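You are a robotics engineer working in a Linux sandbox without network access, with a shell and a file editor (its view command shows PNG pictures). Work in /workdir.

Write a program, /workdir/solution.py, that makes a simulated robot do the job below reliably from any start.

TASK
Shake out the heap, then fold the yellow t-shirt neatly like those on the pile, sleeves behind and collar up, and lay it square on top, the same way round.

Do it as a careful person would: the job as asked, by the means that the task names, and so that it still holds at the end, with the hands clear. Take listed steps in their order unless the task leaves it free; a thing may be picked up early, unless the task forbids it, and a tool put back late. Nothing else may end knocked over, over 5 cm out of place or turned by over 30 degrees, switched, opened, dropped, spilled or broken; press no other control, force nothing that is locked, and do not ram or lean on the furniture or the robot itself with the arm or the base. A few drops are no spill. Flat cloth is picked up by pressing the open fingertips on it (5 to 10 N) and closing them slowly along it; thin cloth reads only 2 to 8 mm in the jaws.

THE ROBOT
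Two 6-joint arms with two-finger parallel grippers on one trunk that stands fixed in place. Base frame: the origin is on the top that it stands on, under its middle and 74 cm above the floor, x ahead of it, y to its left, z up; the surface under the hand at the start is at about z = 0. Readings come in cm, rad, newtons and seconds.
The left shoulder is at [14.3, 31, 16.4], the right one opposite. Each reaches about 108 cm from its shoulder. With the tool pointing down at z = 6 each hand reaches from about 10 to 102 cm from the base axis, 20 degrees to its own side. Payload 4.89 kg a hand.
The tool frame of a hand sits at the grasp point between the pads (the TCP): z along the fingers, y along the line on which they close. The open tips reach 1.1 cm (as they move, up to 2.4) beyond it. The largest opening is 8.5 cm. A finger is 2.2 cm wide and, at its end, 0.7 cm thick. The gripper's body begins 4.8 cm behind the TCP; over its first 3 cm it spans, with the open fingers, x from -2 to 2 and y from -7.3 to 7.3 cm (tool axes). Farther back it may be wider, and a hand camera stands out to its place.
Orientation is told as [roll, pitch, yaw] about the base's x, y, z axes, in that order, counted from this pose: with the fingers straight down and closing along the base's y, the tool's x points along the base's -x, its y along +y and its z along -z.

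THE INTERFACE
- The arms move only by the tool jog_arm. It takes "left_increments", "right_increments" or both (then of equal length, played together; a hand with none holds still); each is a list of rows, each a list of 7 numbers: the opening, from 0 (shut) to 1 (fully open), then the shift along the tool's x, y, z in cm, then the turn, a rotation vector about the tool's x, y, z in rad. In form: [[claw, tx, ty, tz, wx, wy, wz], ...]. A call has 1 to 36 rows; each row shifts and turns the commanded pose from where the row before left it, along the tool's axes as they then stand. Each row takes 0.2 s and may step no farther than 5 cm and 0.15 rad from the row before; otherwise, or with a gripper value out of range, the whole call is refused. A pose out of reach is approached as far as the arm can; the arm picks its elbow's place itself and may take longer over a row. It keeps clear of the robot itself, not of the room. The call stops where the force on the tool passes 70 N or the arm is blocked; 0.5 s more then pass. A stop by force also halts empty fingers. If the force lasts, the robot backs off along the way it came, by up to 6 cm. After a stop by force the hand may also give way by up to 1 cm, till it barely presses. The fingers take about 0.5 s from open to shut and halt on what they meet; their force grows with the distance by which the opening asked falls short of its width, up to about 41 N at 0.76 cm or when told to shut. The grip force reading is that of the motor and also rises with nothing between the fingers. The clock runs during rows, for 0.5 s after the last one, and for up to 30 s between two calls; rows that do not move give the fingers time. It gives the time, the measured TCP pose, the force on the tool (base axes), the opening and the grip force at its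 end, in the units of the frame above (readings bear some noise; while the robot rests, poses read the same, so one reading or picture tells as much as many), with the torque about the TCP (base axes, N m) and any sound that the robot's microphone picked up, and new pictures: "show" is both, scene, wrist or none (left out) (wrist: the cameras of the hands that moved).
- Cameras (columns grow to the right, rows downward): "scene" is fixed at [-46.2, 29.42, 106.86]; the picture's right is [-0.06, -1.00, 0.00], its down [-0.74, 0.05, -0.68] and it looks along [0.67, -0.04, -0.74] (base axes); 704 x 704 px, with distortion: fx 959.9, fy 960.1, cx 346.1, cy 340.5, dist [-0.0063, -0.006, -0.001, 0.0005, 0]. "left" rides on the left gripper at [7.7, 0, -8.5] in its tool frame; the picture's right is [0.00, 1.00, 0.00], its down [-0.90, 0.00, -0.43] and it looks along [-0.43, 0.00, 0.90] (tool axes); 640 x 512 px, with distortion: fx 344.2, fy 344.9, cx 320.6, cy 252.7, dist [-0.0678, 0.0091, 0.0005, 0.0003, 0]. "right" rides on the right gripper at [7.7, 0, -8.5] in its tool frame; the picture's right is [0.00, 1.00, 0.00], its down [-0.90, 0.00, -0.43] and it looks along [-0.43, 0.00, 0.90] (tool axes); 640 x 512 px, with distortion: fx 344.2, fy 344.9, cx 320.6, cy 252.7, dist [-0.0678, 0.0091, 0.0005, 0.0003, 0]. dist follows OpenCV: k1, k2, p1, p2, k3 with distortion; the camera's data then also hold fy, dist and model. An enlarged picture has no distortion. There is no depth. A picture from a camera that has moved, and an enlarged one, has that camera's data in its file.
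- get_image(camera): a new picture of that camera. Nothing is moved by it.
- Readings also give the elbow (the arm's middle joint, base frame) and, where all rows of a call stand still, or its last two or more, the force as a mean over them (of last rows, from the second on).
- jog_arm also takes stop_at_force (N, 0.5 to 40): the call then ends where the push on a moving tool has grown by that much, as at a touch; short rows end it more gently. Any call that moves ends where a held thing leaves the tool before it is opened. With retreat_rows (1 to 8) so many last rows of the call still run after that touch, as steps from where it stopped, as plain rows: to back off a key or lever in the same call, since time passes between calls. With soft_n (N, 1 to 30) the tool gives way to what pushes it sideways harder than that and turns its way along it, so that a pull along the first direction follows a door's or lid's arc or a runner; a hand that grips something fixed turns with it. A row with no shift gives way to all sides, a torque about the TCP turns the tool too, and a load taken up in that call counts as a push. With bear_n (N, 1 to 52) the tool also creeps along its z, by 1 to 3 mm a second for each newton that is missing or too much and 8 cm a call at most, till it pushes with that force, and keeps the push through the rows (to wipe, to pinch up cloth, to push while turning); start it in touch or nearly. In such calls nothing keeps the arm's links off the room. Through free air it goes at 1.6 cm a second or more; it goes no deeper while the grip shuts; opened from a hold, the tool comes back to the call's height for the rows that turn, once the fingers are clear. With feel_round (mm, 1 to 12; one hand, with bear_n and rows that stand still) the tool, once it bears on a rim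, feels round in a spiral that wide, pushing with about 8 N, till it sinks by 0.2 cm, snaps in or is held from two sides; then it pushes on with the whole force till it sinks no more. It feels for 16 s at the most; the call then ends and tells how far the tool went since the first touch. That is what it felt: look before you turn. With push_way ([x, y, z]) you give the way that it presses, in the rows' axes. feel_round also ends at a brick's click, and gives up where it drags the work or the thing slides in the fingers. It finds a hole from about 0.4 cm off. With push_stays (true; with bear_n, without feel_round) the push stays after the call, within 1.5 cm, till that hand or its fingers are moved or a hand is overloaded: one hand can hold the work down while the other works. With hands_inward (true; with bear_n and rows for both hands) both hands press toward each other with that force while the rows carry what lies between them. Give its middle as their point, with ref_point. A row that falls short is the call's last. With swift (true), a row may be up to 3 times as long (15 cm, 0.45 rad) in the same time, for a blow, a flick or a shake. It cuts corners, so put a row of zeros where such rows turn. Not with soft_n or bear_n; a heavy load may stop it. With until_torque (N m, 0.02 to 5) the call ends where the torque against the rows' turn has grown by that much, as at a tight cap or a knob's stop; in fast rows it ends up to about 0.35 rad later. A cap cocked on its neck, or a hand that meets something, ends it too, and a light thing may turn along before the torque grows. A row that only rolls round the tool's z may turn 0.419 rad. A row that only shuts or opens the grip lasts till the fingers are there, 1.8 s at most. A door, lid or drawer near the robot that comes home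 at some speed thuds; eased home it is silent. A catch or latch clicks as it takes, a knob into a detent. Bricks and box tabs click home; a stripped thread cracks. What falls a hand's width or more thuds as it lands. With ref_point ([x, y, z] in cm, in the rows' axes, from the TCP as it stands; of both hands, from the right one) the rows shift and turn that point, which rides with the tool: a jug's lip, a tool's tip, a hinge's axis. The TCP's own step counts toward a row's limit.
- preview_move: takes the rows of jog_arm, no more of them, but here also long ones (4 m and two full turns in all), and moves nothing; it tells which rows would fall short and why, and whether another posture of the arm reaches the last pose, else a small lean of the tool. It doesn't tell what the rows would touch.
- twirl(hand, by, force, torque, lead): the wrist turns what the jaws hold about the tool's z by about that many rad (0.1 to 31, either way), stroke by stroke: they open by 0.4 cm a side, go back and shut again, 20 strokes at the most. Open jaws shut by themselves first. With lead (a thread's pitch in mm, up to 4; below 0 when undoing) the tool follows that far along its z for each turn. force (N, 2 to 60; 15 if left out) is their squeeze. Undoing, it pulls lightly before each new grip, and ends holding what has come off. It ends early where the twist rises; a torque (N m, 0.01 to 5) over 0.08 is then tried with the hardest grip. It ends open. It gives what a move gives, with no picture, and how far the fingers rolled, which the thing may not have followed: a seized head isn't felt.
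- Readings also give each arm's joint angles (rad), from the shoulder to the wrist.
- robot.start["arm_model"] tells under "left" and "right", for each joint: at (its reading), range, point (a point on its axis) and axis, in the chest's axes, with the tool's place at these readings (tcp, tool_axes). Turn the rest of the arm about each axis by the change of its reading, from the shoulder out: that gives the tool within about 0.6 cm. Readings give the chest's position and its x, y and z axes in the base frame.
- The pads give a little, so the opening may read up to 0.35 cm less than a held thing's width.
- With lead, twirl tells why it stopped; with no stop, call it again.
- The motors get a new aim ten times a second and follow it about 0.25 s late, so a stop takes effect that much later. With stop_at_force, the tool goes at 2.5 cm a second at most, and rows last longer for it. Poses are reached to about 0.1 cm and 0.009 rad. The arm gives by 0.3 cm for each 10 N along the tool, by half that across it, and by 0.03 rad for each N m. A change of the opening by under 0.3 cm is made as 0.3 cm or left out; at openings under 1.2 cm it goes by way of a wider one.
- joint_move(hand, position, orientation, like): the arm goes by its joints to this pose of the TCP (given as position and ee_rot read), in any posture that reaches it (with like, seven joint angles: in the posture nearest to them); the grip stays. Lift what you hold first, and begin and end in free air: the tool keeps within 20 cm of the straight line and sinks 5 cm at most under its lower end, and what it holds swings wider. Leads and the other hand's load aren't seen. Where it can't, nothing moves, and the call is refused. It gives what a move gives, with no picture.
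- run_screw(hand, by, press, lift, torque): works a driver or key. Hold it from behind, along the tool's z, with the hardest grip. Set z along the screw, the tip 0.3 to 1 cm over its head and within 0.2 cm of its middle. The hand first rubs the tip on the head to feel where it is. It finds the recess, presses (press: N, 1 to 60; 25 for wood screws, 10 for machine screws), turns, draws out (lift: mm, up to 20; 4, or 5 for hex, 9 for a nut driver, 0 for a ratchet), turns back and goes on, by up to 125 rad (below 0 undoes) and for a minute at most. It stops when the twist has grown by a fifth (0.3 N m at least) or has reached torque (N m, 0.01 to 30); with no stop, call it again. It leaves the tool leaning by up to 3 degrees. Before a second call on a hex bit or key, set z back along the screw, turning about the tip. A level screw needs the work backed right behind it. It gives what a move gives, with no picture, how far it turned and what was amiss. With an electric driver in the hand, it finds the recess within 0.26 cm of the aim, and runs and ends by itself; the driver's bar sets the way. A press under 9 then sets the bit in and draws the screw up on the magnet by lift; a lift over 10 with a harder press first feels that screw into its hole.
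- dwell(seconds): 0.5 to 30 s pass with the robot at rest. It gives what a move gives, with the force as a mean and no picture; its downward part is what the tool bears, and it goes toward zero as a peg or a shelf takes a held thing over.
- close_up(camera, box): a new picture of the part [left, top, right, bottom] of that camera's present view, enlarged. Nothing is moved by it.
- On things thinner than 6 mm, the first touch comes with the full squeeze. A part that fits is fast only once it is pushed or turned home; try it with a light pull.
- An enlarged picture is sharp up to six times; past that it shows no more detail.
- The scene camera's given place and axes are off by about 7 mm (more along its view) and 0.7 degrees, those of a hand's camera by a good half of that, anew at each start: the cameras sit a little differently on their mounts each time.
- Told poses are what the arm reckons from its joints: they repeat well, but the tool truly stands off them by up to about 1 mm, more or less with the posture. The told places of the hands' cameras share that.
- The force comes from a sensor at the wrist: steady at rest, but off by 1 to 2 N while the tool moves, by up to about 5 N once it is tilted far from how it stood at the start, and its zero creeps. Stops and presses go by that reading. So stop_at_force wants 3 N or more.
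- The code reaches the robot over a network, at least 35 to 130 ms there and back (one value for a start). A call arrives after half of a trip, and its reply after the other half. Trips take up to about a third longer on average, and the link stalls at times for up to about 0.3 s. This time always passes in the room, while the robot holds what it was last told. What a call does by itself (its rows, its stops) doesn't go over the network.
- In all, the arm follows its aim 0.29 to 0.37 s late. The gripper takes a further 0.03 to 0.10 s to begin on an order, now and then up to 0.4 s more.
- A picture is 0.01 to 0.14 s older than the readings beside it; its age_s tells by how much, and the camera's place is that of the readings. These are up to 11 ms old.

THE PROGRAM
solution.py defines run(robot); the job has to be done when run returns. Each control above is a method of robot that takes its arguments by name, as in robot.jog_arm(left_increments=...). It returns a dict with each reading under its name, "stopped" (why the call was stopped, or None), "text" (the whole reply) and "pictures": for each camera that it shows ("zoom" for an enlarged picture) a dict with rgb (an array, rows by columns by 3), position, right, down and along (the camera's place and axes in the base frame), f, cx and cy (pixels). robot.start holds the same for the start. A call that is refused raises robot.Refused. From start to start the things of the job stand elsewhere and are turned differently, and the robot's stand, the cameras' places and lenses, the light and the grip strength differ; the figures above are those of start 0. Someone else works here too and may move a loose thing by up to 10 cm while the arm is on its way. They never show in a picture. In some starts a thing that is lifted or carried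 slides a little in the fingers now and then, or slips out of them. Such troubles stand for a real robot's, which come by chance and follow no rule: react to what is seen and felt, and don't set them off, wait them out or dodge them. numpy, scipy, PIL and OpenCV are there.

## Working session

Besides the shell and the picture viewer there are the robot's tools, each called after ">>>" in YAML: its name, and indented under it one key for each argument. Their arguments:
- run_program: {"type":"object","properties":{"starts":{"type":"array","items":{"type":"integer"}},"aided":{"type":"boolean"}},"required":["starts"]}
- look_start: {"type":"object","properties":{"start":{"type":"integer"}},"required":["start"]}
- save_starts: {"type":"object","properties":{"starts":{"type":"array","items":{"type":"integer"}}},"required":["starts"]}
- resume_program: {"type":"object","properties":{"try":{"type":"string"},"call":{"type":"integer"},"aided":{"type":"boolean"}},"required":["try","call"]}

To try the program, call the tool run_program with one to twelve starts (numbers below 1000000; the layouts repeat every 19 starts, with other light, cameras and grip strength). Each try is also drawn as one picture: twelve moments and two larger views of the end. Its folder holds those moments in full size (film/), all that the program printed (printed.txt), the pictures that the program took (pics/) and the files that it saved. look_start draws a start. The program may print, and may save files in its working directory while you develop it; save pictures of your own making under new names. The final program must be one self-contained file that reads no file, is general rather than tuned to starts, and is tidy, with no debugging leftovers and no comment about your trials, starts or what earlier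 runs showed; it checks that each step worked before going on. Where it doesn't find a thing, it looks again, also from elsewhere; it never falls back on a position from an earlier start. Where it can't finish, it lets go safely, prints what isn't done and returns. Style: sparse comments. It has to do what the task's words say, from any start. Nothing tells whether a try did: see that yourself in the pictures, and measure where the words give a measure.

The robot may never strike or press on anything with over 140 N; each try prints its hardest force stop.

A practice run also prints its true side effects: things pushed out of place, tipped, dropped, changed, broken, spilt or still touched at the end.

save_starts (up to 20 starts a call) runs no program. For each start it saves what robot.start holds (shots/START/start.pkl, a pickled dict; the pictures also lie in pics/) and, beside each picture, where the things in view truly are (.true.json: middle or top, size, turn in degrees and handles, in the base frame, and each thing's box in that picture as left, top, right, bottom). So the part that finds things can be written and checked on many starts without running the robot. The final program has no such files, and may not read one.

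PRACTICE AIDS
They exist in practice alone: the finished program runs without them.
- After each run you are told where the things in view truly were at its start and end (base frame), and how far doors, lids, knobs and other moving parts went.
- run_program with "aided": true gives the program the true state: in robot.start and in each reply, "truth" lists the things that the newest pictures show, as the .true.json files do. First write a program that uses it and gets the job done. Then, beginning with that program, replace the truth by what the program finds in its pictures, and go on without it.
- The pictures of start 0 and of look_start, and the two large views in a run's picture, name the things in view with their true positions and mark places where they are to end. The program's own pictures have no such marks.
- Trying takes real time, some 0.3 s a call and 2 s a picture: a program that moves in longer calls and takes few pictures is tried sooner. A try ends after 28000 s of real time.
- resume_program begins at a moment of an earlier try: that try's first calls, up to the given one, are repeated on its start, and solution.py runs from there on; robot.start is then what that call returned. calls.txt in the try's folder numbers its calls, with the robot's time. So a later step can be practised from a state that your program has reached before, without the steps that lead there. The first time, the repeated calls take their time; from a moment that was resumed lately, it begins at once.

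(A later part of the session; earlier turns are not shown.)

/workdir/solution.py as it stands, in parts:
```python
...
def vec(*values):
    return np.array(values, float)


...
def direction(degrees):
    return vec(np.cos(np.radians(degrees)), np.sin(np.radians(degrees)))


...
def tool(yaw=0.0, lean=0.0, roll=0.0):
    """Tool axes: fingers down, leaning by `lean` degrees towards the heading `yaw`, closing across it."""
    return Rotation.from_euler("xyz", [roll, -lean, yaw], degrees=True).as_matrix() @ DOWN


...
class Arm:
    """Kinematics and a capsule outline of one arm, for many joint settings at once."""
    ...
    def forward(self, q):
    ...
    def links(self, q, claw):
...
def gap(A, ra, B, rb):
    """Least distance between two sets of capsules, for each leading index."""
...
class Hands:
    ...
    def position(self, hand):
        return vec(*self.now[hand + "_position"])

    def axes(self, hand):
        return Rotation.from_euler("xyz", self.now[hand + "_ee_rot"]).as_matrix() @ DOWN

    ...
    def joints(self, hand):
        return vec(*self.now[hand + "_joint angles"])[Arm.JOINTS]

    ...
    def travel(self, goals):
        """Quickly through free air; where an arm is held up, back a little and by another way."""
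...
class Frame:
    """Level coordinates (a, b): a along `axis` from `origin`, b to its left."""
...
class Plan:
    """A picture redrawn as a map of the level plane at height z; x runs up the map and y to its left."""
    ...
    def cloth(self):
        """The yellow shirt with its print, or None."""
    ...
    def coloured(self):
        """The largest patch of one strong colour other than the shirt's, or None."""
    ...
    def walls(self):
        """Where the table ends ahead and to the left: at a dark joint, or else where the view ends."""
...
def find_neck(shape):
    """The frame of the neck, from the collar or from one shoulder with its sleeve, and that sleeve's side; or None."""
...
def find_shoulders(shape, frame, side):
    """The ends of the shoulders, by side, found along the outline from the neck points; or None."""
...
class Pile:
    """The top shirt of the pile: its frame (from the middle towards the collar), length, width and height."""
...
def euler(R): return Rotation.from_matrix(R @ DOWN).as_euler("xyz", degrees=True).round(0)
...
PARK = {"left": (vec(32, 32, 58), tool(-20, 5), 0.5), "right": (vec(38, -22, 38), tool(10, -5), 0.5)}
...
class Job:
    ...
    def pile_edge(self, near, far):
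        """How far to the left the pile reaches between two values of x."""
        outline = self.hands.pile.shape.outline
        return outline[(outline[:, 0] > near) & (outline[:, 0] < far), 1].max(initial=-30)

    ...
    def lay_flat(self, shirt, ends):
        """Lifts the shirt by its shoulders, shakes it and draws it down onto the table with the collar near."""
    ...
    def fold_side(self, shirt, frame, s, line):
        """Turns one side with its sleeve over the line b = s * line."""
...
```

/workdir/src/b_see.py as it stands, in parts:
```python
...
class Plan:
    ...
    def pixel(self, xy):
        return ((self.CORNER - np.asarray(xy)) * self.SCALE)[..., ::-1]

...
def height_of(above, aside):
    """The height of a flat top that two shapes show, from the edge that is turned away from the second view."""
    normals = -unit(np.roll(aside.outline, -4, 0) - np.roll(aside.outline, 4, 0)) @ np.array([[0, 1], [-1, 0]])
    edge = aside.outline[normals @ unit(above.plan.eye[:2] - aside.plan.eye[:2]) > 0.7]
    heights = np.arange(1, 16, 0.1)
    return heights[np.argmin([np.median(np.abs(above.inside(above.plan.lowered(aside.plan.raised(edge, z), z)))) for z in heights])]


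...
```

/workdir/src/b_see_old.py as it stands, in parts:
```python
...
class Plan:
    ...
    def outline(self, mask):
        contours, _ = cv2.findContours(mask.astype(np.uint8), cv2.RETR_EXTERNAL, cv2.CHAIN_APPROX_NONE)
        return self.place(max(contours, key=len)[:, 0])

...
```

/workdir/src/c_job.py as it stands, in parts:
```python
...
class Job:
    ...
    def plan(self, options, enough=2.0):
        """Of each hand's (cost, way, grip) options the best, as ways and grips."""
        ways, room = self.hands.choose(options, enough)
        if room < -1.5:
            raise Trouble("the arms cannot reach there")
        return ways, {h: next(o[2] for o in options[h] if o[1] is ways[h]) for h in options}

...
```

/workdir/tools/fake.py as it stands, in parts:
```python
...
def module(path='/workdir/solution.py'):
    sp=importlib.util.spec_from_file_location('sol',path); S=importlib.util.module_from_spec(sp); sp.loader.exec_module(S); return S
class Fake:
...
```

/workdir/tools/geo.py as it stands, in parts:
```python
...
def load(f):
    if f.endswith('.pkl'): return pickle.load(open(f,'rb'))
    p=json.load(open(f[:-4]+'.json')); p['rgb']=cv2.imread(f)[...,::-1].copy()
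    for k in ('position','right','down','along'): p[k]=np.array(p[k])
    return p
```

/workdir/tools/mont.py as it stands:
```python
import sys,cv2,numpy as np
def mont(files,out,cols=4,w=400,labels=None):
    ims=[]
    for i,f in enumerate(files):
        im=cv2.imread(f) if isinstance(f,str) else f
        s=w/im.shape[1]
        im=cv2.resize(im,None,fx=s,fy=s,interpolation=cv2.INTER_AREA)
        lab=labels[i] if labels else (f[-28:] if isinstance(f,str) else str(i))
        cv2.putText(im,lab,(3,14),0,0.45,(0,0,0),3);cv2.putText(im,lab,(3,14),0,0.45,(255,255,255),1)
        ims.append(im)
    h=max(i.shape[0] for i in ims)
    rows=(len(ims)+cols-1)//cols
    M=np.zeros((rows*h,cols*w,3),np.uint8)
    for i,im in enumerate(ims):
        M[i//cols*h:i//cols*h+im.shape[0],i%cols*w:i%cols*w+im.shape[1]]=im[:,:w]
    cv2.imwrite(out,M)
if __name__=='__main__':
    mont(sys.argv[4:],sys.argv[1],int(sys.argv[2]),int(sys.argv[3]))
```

View /workdir/view/m2.png

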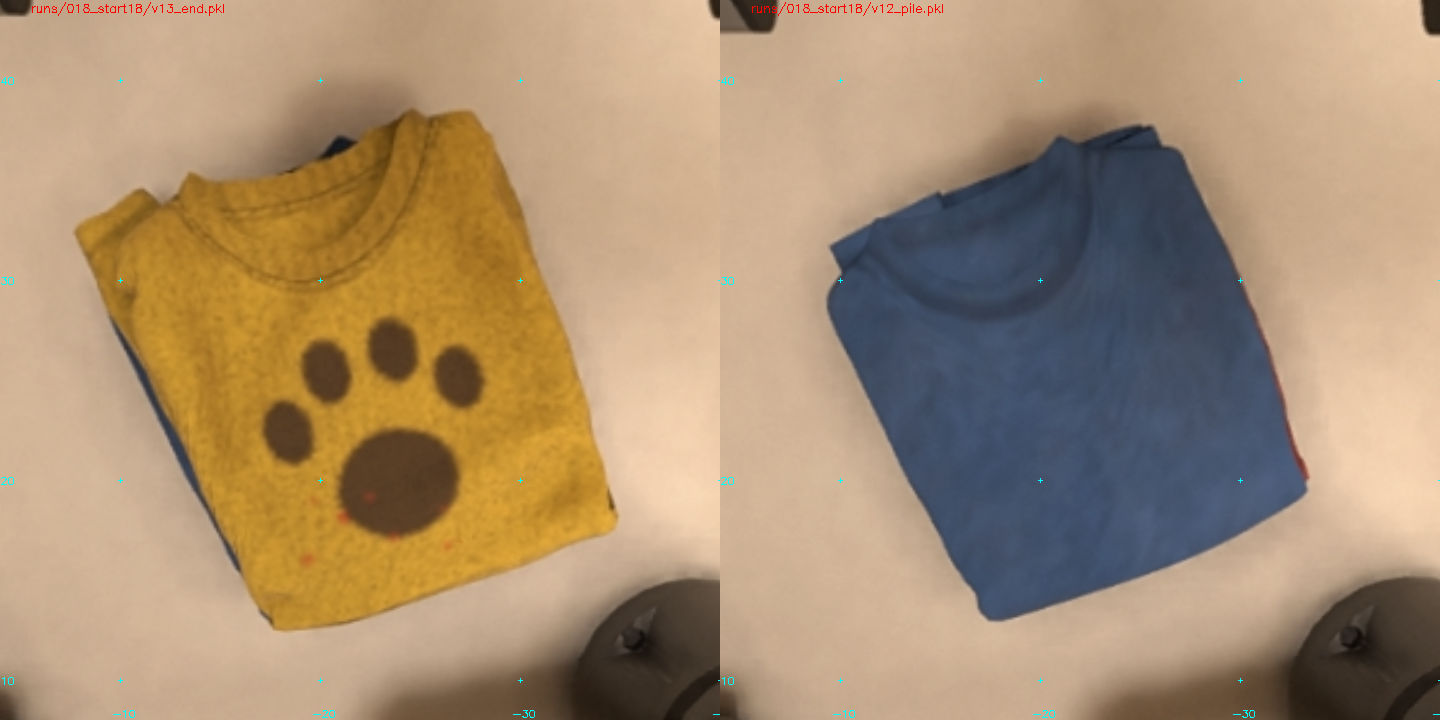

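View /workdir/view/m1.png

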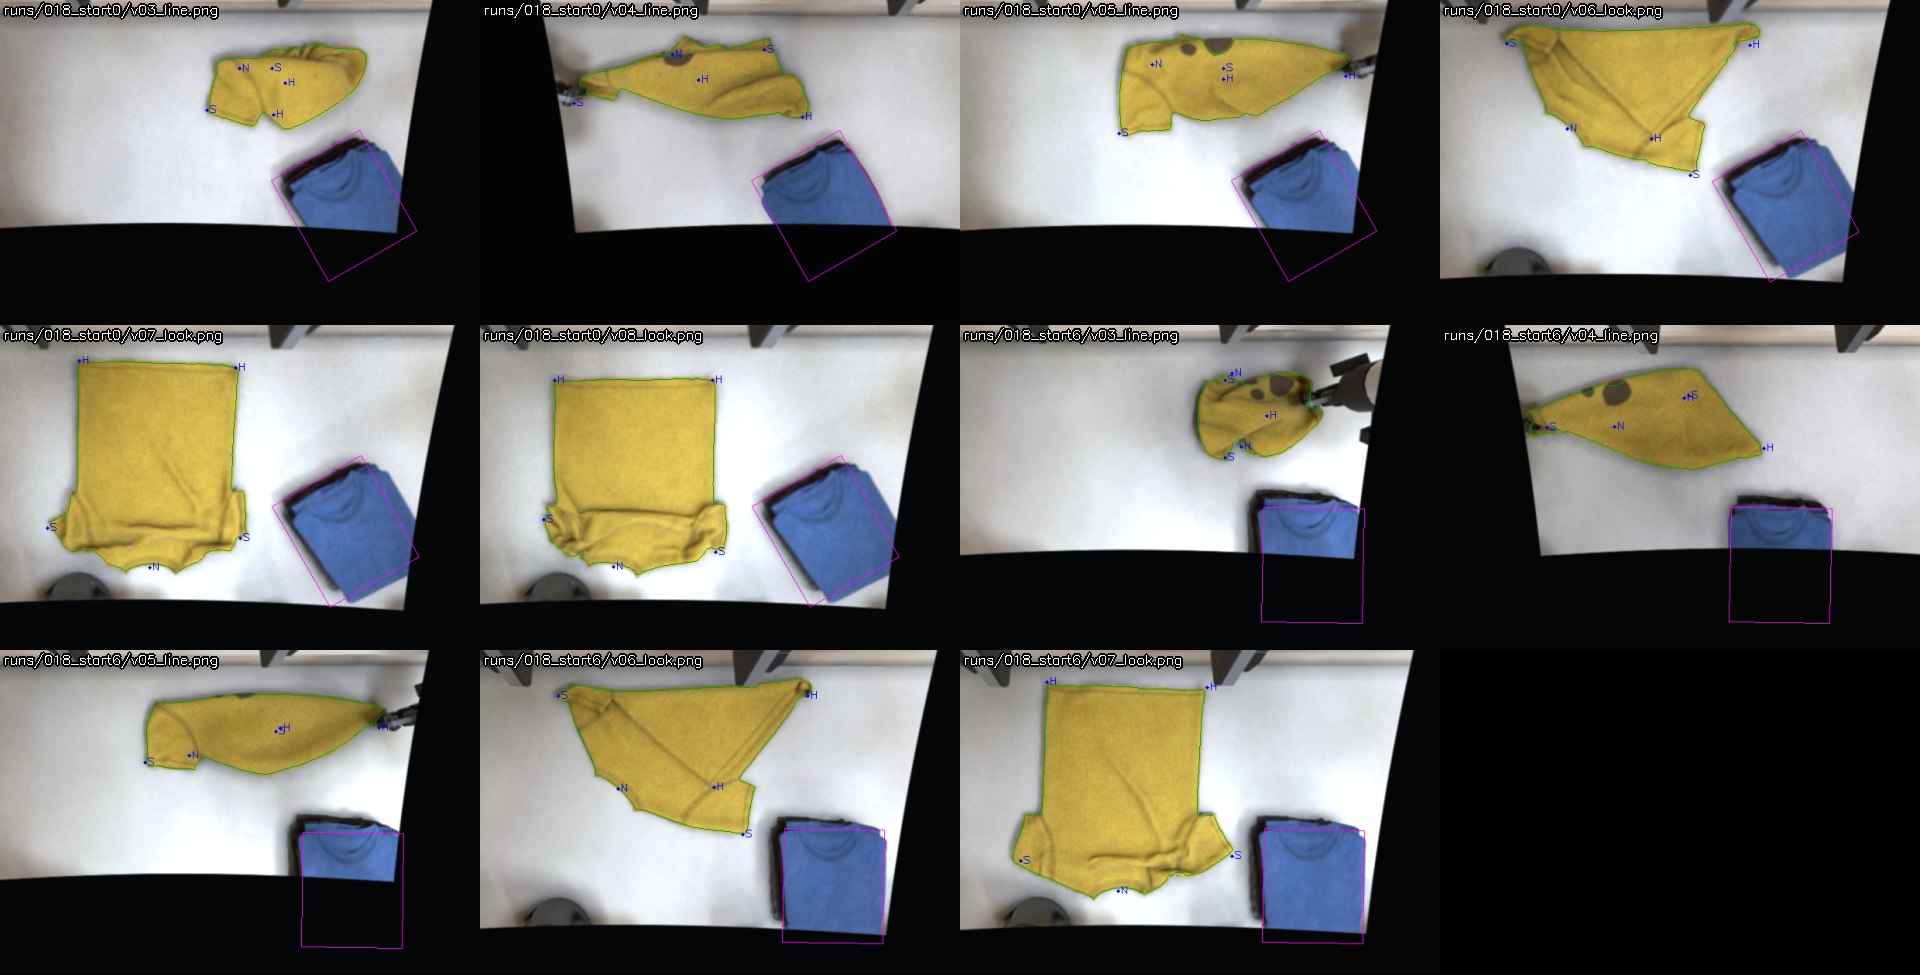

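View /workdir/view/m3.png

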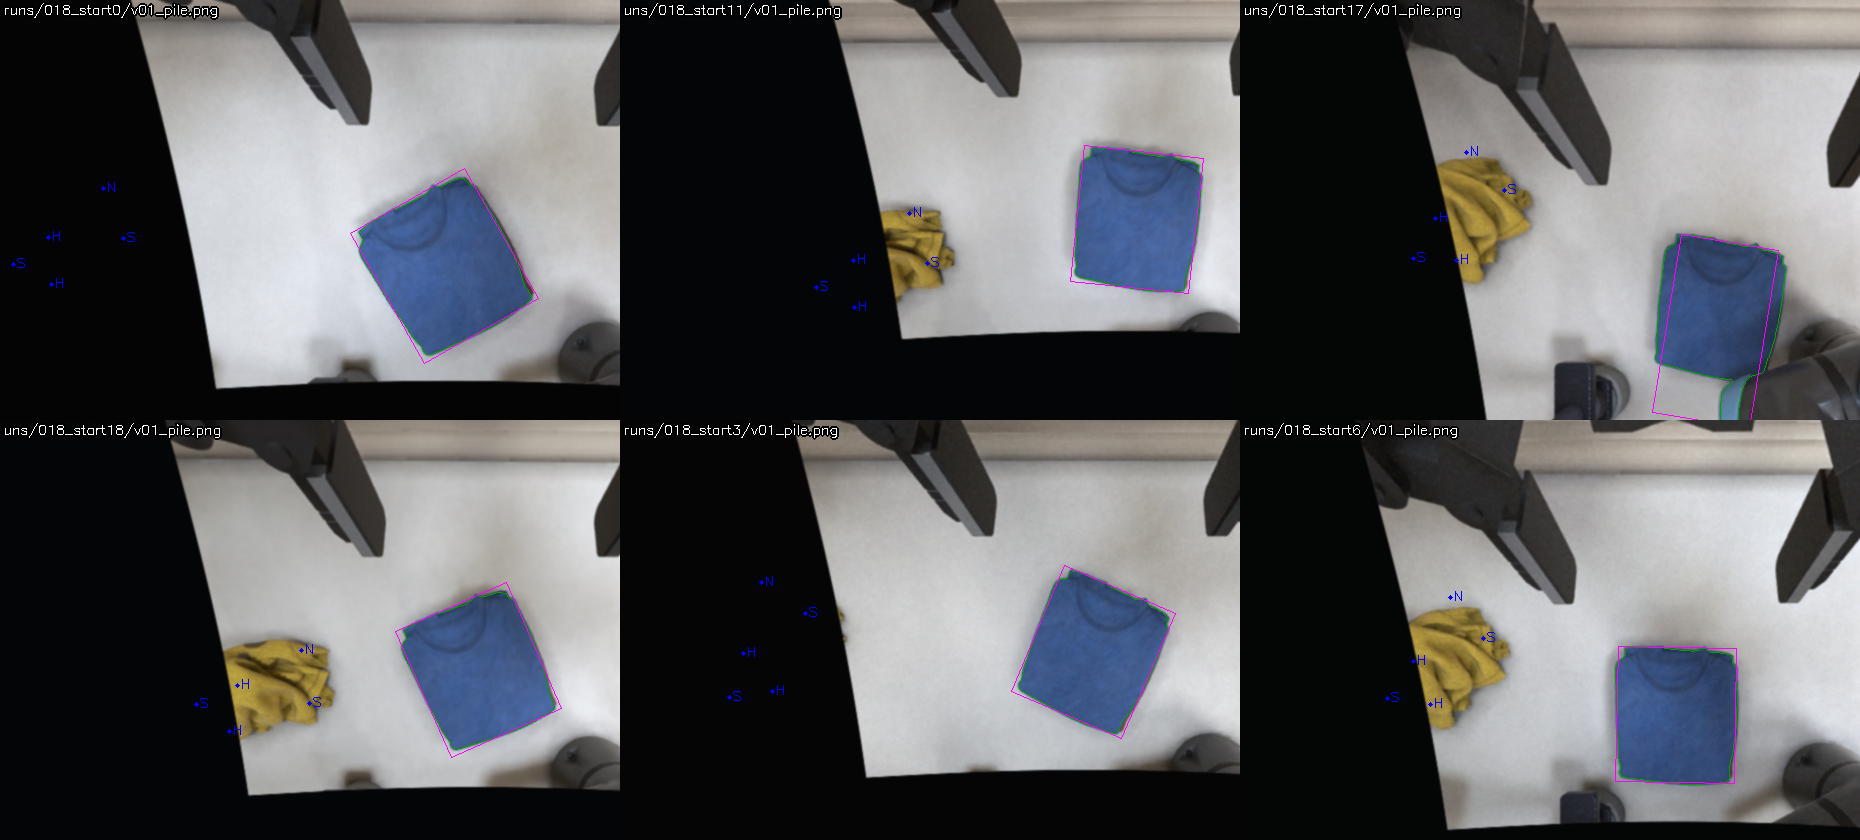

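```bash
cd /workdir; head -c 1500 runs/018_start6/calls.txt; echo; tail -22 runs/018_start6/calls.txt | cut -c1-300; cat tools/fake.py; grep -n choose runs/018_start6/printed.txt | tail -3;  grep -n -B6 blocked runs/018_start18/printed.txt | cut -c1-150
```

```text
1 1.8 s jog_arm
2 1.9 s get_image
3 3.9 s jog_arm
4 4.0 s get_image
5 6.3 s jog_arm
6 6.3 s get_image
7 8.0 s jog_arm
8 9.6 s jog_arm
9 9.7 s get_image
10 12.1 s jog_arm
11 14.6 s jog_arm
12 19.0 s jog_arm
13 20.7 s jog_arm
14 25.2 s jog_arm
15 27.3 s jog_arm
16 27.4 s get_image
17 29.9 s jog_arm
18 31.2 s jog_arm
19 37.0 s jog_arm
20 41.1 s jog_arm
21 42.8 s jog_arm
22 47.3 s jog_arm
23 48.6 s jog_arm
24 48.6 s get_image
25 50.4 s jog_arm
26 51.7 s jog_arm
27 60.2 s jog_arm
28 65.9 s jog_arm
29 67.5 s jog_arm
30 72.2 s jog_arm
31 73.7 s jog_arm
32 73.7 s get_image
33 75.4 s jog_arm
34 76.6 s jog_arm
35 89.5 s jog_arm
36 92.6 s jog_arm
37 94.3 s jog_arm
38 98.2 s jog_arm
39 99.2 s jog_arm
40 100.9 s jog_arm
41 102.7 s jog_arm
42 102.8 s get_image
43 105.9 s jog_arm
44 107.2 s jog_arm
45 115.7 s jog_arm
46 118.8 s jog_arm
47 120.4 s jog_arm
48 124.7 s jog_arm
49 126.4 s jog_arm
50 127.9 s jog_arm
51 128.9 s jog_arm
52 130.4 s jog_arm
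53 133.1 s jog_arm
54 133.2 s get_image
55 136.4 s jog_arm
56 137.9 s jog_arm
57 146.2 s jog_arm
58 150.2 s jog_arm
59 151.2 s jog_arm

38 98.2 s jog_arm
39 99.2 s jog_arm
40 100.9 s jog_arm
41 102.7 s jog_arm
42 102.8 s get_image
43 105.9 s jog_arm
44 107.2 s jog_arm
45 115.7 s jog_arm
46 118.8 s jog_arm
47 120.4 s jog_arm
48 124.7 s jog_arm
49 126.4 s jog_arm
50 127.9 s jog_arm
51 128.9 s jog_arm
52 130.4 s jog_arm
53 133.1 s jog_arm
54 133.2 s get_image
55 136.4 s jog_arm
56 137.9 s jog_arm
57 146.2 s jog_arm
58 150.2 s jog_arm
59 151.2 s jog_arm
"""Kinematic stand-in for the robot: catches crashes and unreachable ways before a real run."""
import sys, pickle, numpy as np, importlib.util, os
from scipy.spatial.transform import Rotation as Rot
DOWN=np.diag([-1.,1,-1])
def module(path='/workdir/solution.py'):
    sp=importlib.util.spec_from_file_location('sol',path); S=importlib.util.module_from_spec(sp); sp.loader.exec_module(S); return S
class Fake:
    class Refused(Exception): pass
    def __init__(s,S,start=14,draw=None):
        s.S=S; s.start=pickle.load(open(f'/workdir/shots/{start}/start.pkl','rb')); s.st=dict(s.start)
        s.arms={h:S.Arm(s.start['arm_model'][h],np.array(s.start['chest position'])) for h in S.HANDS}
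        s.draw=draw; s.log=[]
    def jog_arm(s,left_increments=None,right_increments=None,**kw):
        st=dict(s.st); n=0
        for h,rows in(('left',left_increments),('right',right_increments)):
            if rows is None: continue
            assert 1<=len(rows)<=36; n=len(rows)
            p=np.array(st[h+'_position']); R=Rot.from_euler('xyz',st[h+'_ee_rot']).as_matrix()@DOWN
            q=np.array(st[h+'_joint angles'])[s.S.Arm.JOINTS]
            for r in rows:
                m=3 if kw.get('swift') else 1
                assert 0<=r[0]<=1 and np.linalg.norm(r[1:4])<=5*m and np.linalg.norm(r[4:])<=.15*m,r
                p=p+R@r[1:4]; R=R@Rot.from_rotvec(r[4:]).as_matrix(); q=s.arms[h].inverse(p[None],R[None],q[None])[0][0]
            st[h+'_position']=list(p); st[h+'_ee_rot']=list(Rot.from_matrix(R@DOWN).as_euler('xyz')); st[h+'_width']=max(0.3,rows[-1][0]*8.5)
            st[h+'_joint angles']=list(np.insert(q,2,0))
        st['time_s']+=n*.2+.6; st['stopped']=None; s.st=st; s.log.append(st); return st
    def dwell(s,seconds): s.st=dict(s.st,time_s=s.st['time_s']+seconds); return s.st
    def get_image(s,camera):
        if camera=='scene': return dict(pictures={'scene':s.start['pictures']['scene']})
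        p=np.array(s.st[camera+'_position']); R=Rot.from_euler('xyz',s.st[camera+'_ee_rot']).as_matrix()@DOWN
        pic=dict(position=p+R@[7.7,0,-8.5],right=R@[0,1,0],down=R@[-.9026,0,-.4305],along=R@[-.4305,0,.9026],f=344.2,cx=320.,cy=253.)
        im=np.full((512,640,3),(170,155,135),np.uint8)
        import cv2
        for poly,z,col in s.draw(s):
            uv=s.S.project(pic,np.c_[np.array(poly,float),np.full(len(poly),z)]); cv2.fillPoly(im,[uv.round().astype(np.int32)],col)
        pic['rgb']=im; return dict(pictures={camera:pic})
29:    choose: room 3.0 cost -32.2
36:    choose: room 2.9 cost 0.6
43:    choose: room 1.2 cost 3.2
53-  v09_look area 1156
54-    truth H [[59.0, 36.4, 1.3], [58.8, 19.5, 2.3]] S [[26.8, 26.3, 2.2], [21.6, 45.5, 0.8]] N [14.8, 21.4, 0.2] open 0.66 top 3.6
55-    side -1 edge [6.8 8.8 9.4] hem 46.1
56-    choose: room 1.1 cost 2.0
57-    left [22.7 44.3] [  0.  15. -23.] [ 36.  24. -11.]
58-    right [56.8 35. ] [ -0. -15.  -3.] [ 36. -12. -12.]
59:stopped: stopped in row 12 (left hand): the arm was blocked; the commanded pose is now the measured one
```

```bash
cd /workdir; cat > /tmp/t3.py <<'E'
import sys,pickle; sys.path.insert(0,'/workdir/tools')
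from fake import *
S=module('/workdir/runs/018_start6/solution.py'); os.chdir('/tmp/fk'); S.keep=lambda *a:None; S.note=lambda *a:None
def parts(H,h):
    r=S.Arm.RADII; N = "base sh up el fore w1 w2 w3 palm cam box heel tips".split()
    q=H.joints(h); L=H.arms[h].links(q[None],[0.2])
    print(h,H.position(h).round(1),S.euler(H.axes(h)),q.round(2))
    out=[(round(float(S.gap(L[:,a:a+1],r[a:a+1],L[:,b:b+1],r[b:b+1])[0]),1),N[a],N[b]) for a in range(5,13) for b in range(5) if a-b>2]
    print(sorted(out)[:6]); P=H.arms[h].forward(q[None])[2][0]; print('wrist r',np.linalg.norm(P[4,:2]-P[0,:2]).round(1),'maxy',[(N[k],(L[0,k,:,1].max()+r[k]).round(1)) for k in range(2,8)])
def case(start,pk,act):
    F=Fake(S,start); J=S.Job(F); H=J.hands; pic=pickle.load(open(pk,'rb')); H.walls=pic['walls']
    pp=pickle.load(open(f'/workdir/runs/018_start{start}/v01_pile.pkl','rb')); H.pile=S.Pile(S.Plan(pp,5.2,H.walls).coloured(),5.2)
    J.lane=float(np.clip(J.pile_edge(21, 29) + 29.5, 18.5, max(18.5, min(26, H.walls[1] - 34))))
    H.travel({"left": (S.vec(42, J.lane-1, 50), S.tool(0, -14), 1.0), "right": S.PARK["right"]})
    sh=S.Plan(pic,0.6,H.walls).cloth()
    p0=J.pinch
    def pinch(*a,**k):
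        p0(*a,**k); parts(H,'left'); parts(H,'right'); raise StopIteration
    J.pinch=pinch
    try: act(J,sh)
    except StopIteration: pass
def a(J,sh):
    fr,side=S.find_neck(sh); J.lay_flat(sh,S.find_shoulders(sh,fr,side))
case(6,'/workdir/runs/018_start6/v07_look.pkl',a)
case(0,'/workdir/runs/018_start0/v07_look.pkl',a)
case(18,'/workdir/runs/018_start18/v09_look.pkl',lambda J,sh:J.fold_side(sh,S.Frame((13.9,21.5),S.direction(-3.3)),1,8.3))
E
python3 /tmp/t3.py
```

```text
    neck fits [0.26, 0.9, 0.99]
    choose: room 1.2 cost 3.2
left [19.3 37.9  3.4] [  0.  30. -71.] [ 0.12 -0.44  2.81  2.13  2.04 -1.07]
[(1.7, 'w1', 'base'), (2.9, 'w2', 'up'), (3.0, 'cam', 'base'), (3.1, 'w2', 'sh'), (3.2, 'w1', 'up'), (3.5, 'w1', 'sh')]
wrist r 16.3 maxy [('up', np.float64(35.9)), ('el', np.float64(49.5)), ('fore', np.float64(47.7)), ('w1', np.float64(46.1)), ('w2', np.float64(35.3)), ('w3', np.float64(35.4))]
right [19.6  9.1  3.1] [ 0.  0. 86.] [ 1.05  0.36  2.05  2.4   1.57 -0.45]
[(9.7, 'w3', 'fore'), (9.8, 'cam', 'fore'), (16.3, 'palm', 'fore'), (17.0, 'box', 'fore'), (20.4, 'heel', 'fore'), (23.6, 'w2', 'up')]
wrist r 43.3 maxy [('up', np.float64(-17.0)), ('el', np.float64(-15.6)), ('fore', np.float64(-1.6)), ('w1', np.float64(4.6)), ('w2', np.float64(13.3)), ('w3', np.float64(13.3))]
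    neck fits [0.23, 0.95, 0.93]
    choose: room 2.5 cost 3.2
left [20.4 39.7  3.4] [ -0.  30. -52.] [-0.07 -0.37  2.76  2.08  2.   -0.91]
[(3.2, 'cam', 'base'), (3.8, 'w1', 'base'), (3.9, 'cam', 'fore'), (4.2, 'cam', 'sh'), (4.8, 'w2', 'up'), (5.0, 'w2', 'sh')]
wrist r 17.6 maxy [('up', np.float64(33.6)), ('el', np.float64(46.2)), ('fore', np.float64(46.4)), ('w1', np.float64(48.2)), ('w2', np.float64(38.3)), ('w3', np.float64(38.4))]
right [19.7 11.2  3.1] [ 0.  0. 97.] [ 1.07  0.39  1.99  2.38  1.57 -0.62]
[(9.2, 'cam', 'fore'), (9.7, 'w3', 'fore'), (16.8, 'palm', 'fore'), (17.2, 'box', 'fore'), (20.6, 'heel', 'fore'), (23.8, 'tips', 'fore')]
wrist r 45.4 maxy [('up', np.float64(-15.7)), ('el', np.float64(-14.4)), ('fore', np.float64(0.6)), ('w1', np.float64(6.7)), ('w2', np.float64(15.5)), ('w3', np.float64(15.5))]
    choose: room 1.2 cost 2.0
    left [22.8 44.4] [  0.  15. -23.] [ 36.  24. -11.]
    right [56.8 35.1] [ -0. -15.  -3.] [ 36. -12. -12.]
left [23.1 42.1  3.3] [  0.  15. -23.] [-0.52 -0.53  2.79  2.1   1.78 -0.91]
[(2.2, 'cam', 'base'), (2.6, 'w1', 'base'), (2.7, 'cam', 'sh'), (3.8, 'w2', 'sh'), (3.9, 'w2', 'up'), (4.1, 'w1', 'up')]
wrist r 16.1 maxy [('up', np.float64(35.4)), ('el', np.float64(36.8)), ('fore', np.float64(50.0)), ('w1', np.float64(51.6)), ('w2', np.float64(44.9)), ('w3', np.float64(44.9))]
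right [56.  33.1  3.3] [  0. -15.  -3.] [0.89 1.12 0.7  1.97 1.78 0.93]
[(8.5, 'w3', 'fore'), (11.4, 'box', 'fore'), (12.6, 'palm', 'fore'), (13.0, 'cam', 'fore'), (17.3, 'heel', 'fore'), (21.1, 'tips', 'fore')]
wrist r 77.5 maxy [('up', np.float64(1.9)), ('el', np.float64(3.4)), ('fore', np.float64(22.0)), ('w1', np.float64(30.0)), ('w2', np.float64(37.5)), ('w3', np.float64(37.5))]
```

```bash
cd /workdir; ls runs/018_start0/pics | head; cat runs/018_start0/pics/$(ls runs/018_start0/pics | grep json | head -1); cat tools/geo.py; python3 - <<'E'
import json,glob
for s in (0,14,18):
  for f in glob.glob(f'/workdir/shots/{s}/pics/*scene.true.json'):
    print(json.load(open(f)))
E
```

```text
000_left.json
000_left.png
000_right.json
000_right.png
000_scene.json
000_scene.png
002_left.json
002_left.png
004_right.json
004_right.png
{"position": [40.79, 57.34, 42.38], "right": [0.0013, 1.0, -0.0007], "down": [0.9022, -0.0009, 0.4315], "along": [0.4315, -0.0013, -0.9022], "f": 344.2, "cx": 320.6, "cy": 252.7, "fy": 344.9, "dist": [-0.0678, 0.0091, 0.0005, 0.0003, 0], "model": "radial", "age_s": 0.048}import numpy as np, cv2, pickle, json
def project(p, X):
    d = np.asarray(X,float) - np.asarray(p["position"])
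    z = d @ np.asarray(p["along"])
    z = np.where(z>1e-3,z,np.nan)
    x, y = d @ np.asarray(p["right"]) / z, d @ np.asarray(p["down"]) / z
    if p.get("dist") is not None:
        k1, k2, p1, p2, k3 = p["dist"]
        r = x*x + y*y
        g = 1 + k1*r + k2*r*r + k3*r**3
        x, y = x*g + 2*p1*x*y + p2*(r + 2*x*x), y*g + p1*(r + 2*y*y) + 2*p2*x*y
    return np.stack([p["cx"] + p["f"]*x, p["cy"] + p.get("fy", p["f"])*y], -1)
def ortho(p, x0=-15,x1=80,y0=-80,y1=90,res=4,z=0,grid=True):
    xs=x1-np.arange(int((x1-x0)*res))/res; ys=y1-np.arange(int((y1-y0)*res))/res
    X=np.stack(np.broadcast_arrays(xs[:,None],ys[None,:],float(z)),-1)
    uv=np.nan_to_num(project(p,X),nan=-1e4).astype(np.float32)
    im=cv2.remap(np.ascontiguousarray(p['rgb'][...,::-1]),uv[...,0],uv[...,1],cv2.INTER_LINEAR)
    return drawgrid(im,x0,x1,y0,y1,res) if grid else im
def drawgrid(im,x0,x1,y0,y1,res):
    im=im.copy()
    for x in range(int(np.ceil(x0/10))*10,int(x1),10):
        for y in range(int(np.ceil(y0/10))*10,int(y1),10):
            cv2.drawMarker(im,(int((y1-y)*res),int((x1-x)*res)),(255,255,0),cv2.MARKER_CROSS,5)
        cv2.putText(im,str(x),(0,int((x1-x)*res)+4),0,0.35,(255,255,0))
    for y in range(int(np.ceil(y0/10))*10,int(y1),10):
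        cv2.putText(im,str(y),(int((y1-y)*res)-8,im.shape[0]-3),0,0.35,(255,255,0))
    return im
def load(f):
    if f.endswith('.pkl'): return pickle.load(open(f,'rb'))
    p=json.load(open(f[:-4]+'.json')); p['rgb']=cv2.imread(f)[...,::-1].copy()
    for k in ('position','right','down','along'): p[k]=np.array(p[k])
    return p
{'time_s': 0.0, 'things': [{'name': 'yellow t-shirt', 'centre': [27.6, 47.9, 3.5], 'corners': [[18.2, 56.6, 0.4], [23.0, 38.6, 0.6], [36.5, 39.9, 0.7], [32.9, 55.6, 1.0]], 'top_z': 12.8, 'own_corners': [[19.7, 49.9, 0.2], [27.5, 50.3, 0.1], [27.3, 37.9, 0.1], [23.0, 56.2, 0.3]], 'lies_open': 0.17, 'neck': [35.7, 41.1, 0.2], 'box': [104, 404, 257, 557]}, {'name': 'folded blue t-shirt', 'centre': [22.9, -15.4, 5.2], 'size': [21.5, 24.4, 2.1], 'yaw': -59.0, 'tilt': 0, 'foot_top_z': [4.1, 6.2], 'box': [556, 391, 713, 566]}, {'name': 'folded red t-shirt', 'centre': [23.5, -15.9, 3.1], 'size': [21.5, 24.4, 2.1], 'yaw': -58.0, 'tilt': 0, 'foot_top_z': [1.9, 4.3], 'box': [558, 452, 713, 574]}, {'name': 'folded grey t-shirt', 'centre': [23.7, -15.1, 1.0], 'size': [21.5, 24.4, 2.1], 'yaw': -61.0, 'tilt': 0, 'foot_top_z': [-0.2, 2.2], 'box': [549, 453, 713, 581]}]}
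{'time_s': 0.0, 'things': [{'name': 'yellow t-shirt', 'centre': [30.5, 26.7, 3.5], 'corners': [[20.1, 34.2, 0.4], [27.0, 16.8, 0.6], [40.3, 19.6, 0.7], [34.9, 34.9, 1.0]], 'top_z': 12.8, 'own_corners': [[22.4, 27.7, 0.2], [30.2, 29.0, 0.1], [31.4, 16.7, 0.1], [24.9, 34.4, 0.3]], 'lies_open': 0.17, 'neck': [39.3, 20.8, 0.2], 'box': [300, 351, 394, 436]}, {'name': 'folded blue t-shirt', 'centre': [14.9, -19.7, 5.2], 'size': [21.5, 24.4, 2.1], 'yaw': -96.0, 'tilt': 0, 'foot_top_z': [4.1, 6.2], 'box': [187, 501, 324, 599]}, {'name': 'folded red t-shirt', 'centre': [15.0, -20.8, 3.1], 'size': [21.5, 24.4, 2.1], 'yaw': -95.0, 'tilt': 0, 'foot_top_z': [1.9, 4.3], 'box': [216, 536, 323, 608]}]}
{'time_s': 0.0, 'things': [{'name': 'yellow t-shirt', 'centre': [22.3, 16.6, 3.5], 'corners': [[15.2, 27.2, 0.4], [15.7, 8.5, 0.6], [29.2, 6.7, 0.7], [29.3, 22.8, 1.0]], 'top_z': 12.8, 'own_corners': [[15.1, 20.2, 0.2], [22.8, 18.8, 0.1], [19.8, 6.9, 0.1], [19.7, 25.7, 0.3]], 'lies_open': 0.17, 'neck': [28.6, 8.1, 0.2], 'box': [313, 416, 513, 666]}, {'name': 'folded blue t-shirt', 'centre': [25.6, -21.0, 5.2], 'size': [21.5, 24.4, 2.1], 'yaw': -66.0, 'tilt': 0, 'foot_top_z': [4.1, 6.2]}, {'name': 'folded red t-shirt', 'centre': [26.2, -21.5, 3.1], 'size': [21.5, 24.4, 2.1], 'yaw': -65.0, 'tilt': 0, 'foot_top_z': [1.9, 4.3]}, {'name': 'folded grey t-shirt', 'centre': [26.5, -20.8, 1.0], 'size': [21.5, 24.4, 2.1], 'yaw': -68.0, 'tilt': 0, 'foot_top_z': [-0.2, 2.2]}]}
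```

```bash
cd /workdir; cat > /tmp/t4.py <<'E'
import sys,pickle,glob; sys.path.insert(0,'/workdir/tools')
from fake import *
import geo,cv2
from mont import mont
S=module(); ims=[]
for s in (0,3,6,11,17,18):
    d=f'/workdir/runs/018_start{s}'
    W=pickle.load(open(d+'/v01_pile.pkl','rb'))['walls']
    P=[geo.load(f) for f in sorted(glob.glob(d+'/pics/00[3-9]_right.png'))[:2]]
    sh=[S.Plan(p,5.2,W).coloured() for p in P]
    r=cv2.minAreaRect(sh[0].outline.astype(np.float32))
    print(s,[p['position'].round() for p in P],np.round(r[0],1),np.round(r[1],1),S.height_of(*sh).round(1))
    for q in sh:
        im=np.clip(q.plan.colour*190,0,255).astype(np.uint8)[...,::-1].copy()
        cv2.polylines(im,[q.plan.pixel(q.outline).round().astype(np.int32)],True,(0,200,0),1); ims.append(im[130:480,450:800])
mont(ims,'/workdir/view/m1.png',6,320)
E
python3 /tmp/t4.py
```

```text
0 [array([ 24., -16.,  50.]), array([ 34., -54.,  50.])] [ 33.  -53.9] [53.1 11.8] 15.9
3 [array([ 29., -22.,  50.]), array([35., -5., 50.])] [ 28.3 -20.5] [20.6 23.2] 5.5
6 [array([ 20., -15.,  50.]), array([26.,  2., 50.])] [ 17.8 -14.3] [23.  20.3] 5.5
11 [array([ 32., -27.,  50.]), array([ 38., -10.,  50.])] [ 30.4 -27.6] [20.8 23.2] 5.7
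17 [array([ 18., -22.,  50.]), array([ 15., -21.,  50.])] [ 13.1 -20.9] [20.9 28.1] 3.9
18 [array([ 26., -22.,  50.]), array([32., -5., 50.])] [ 25.3 -21.3] [23.  20.7] 5.1
```

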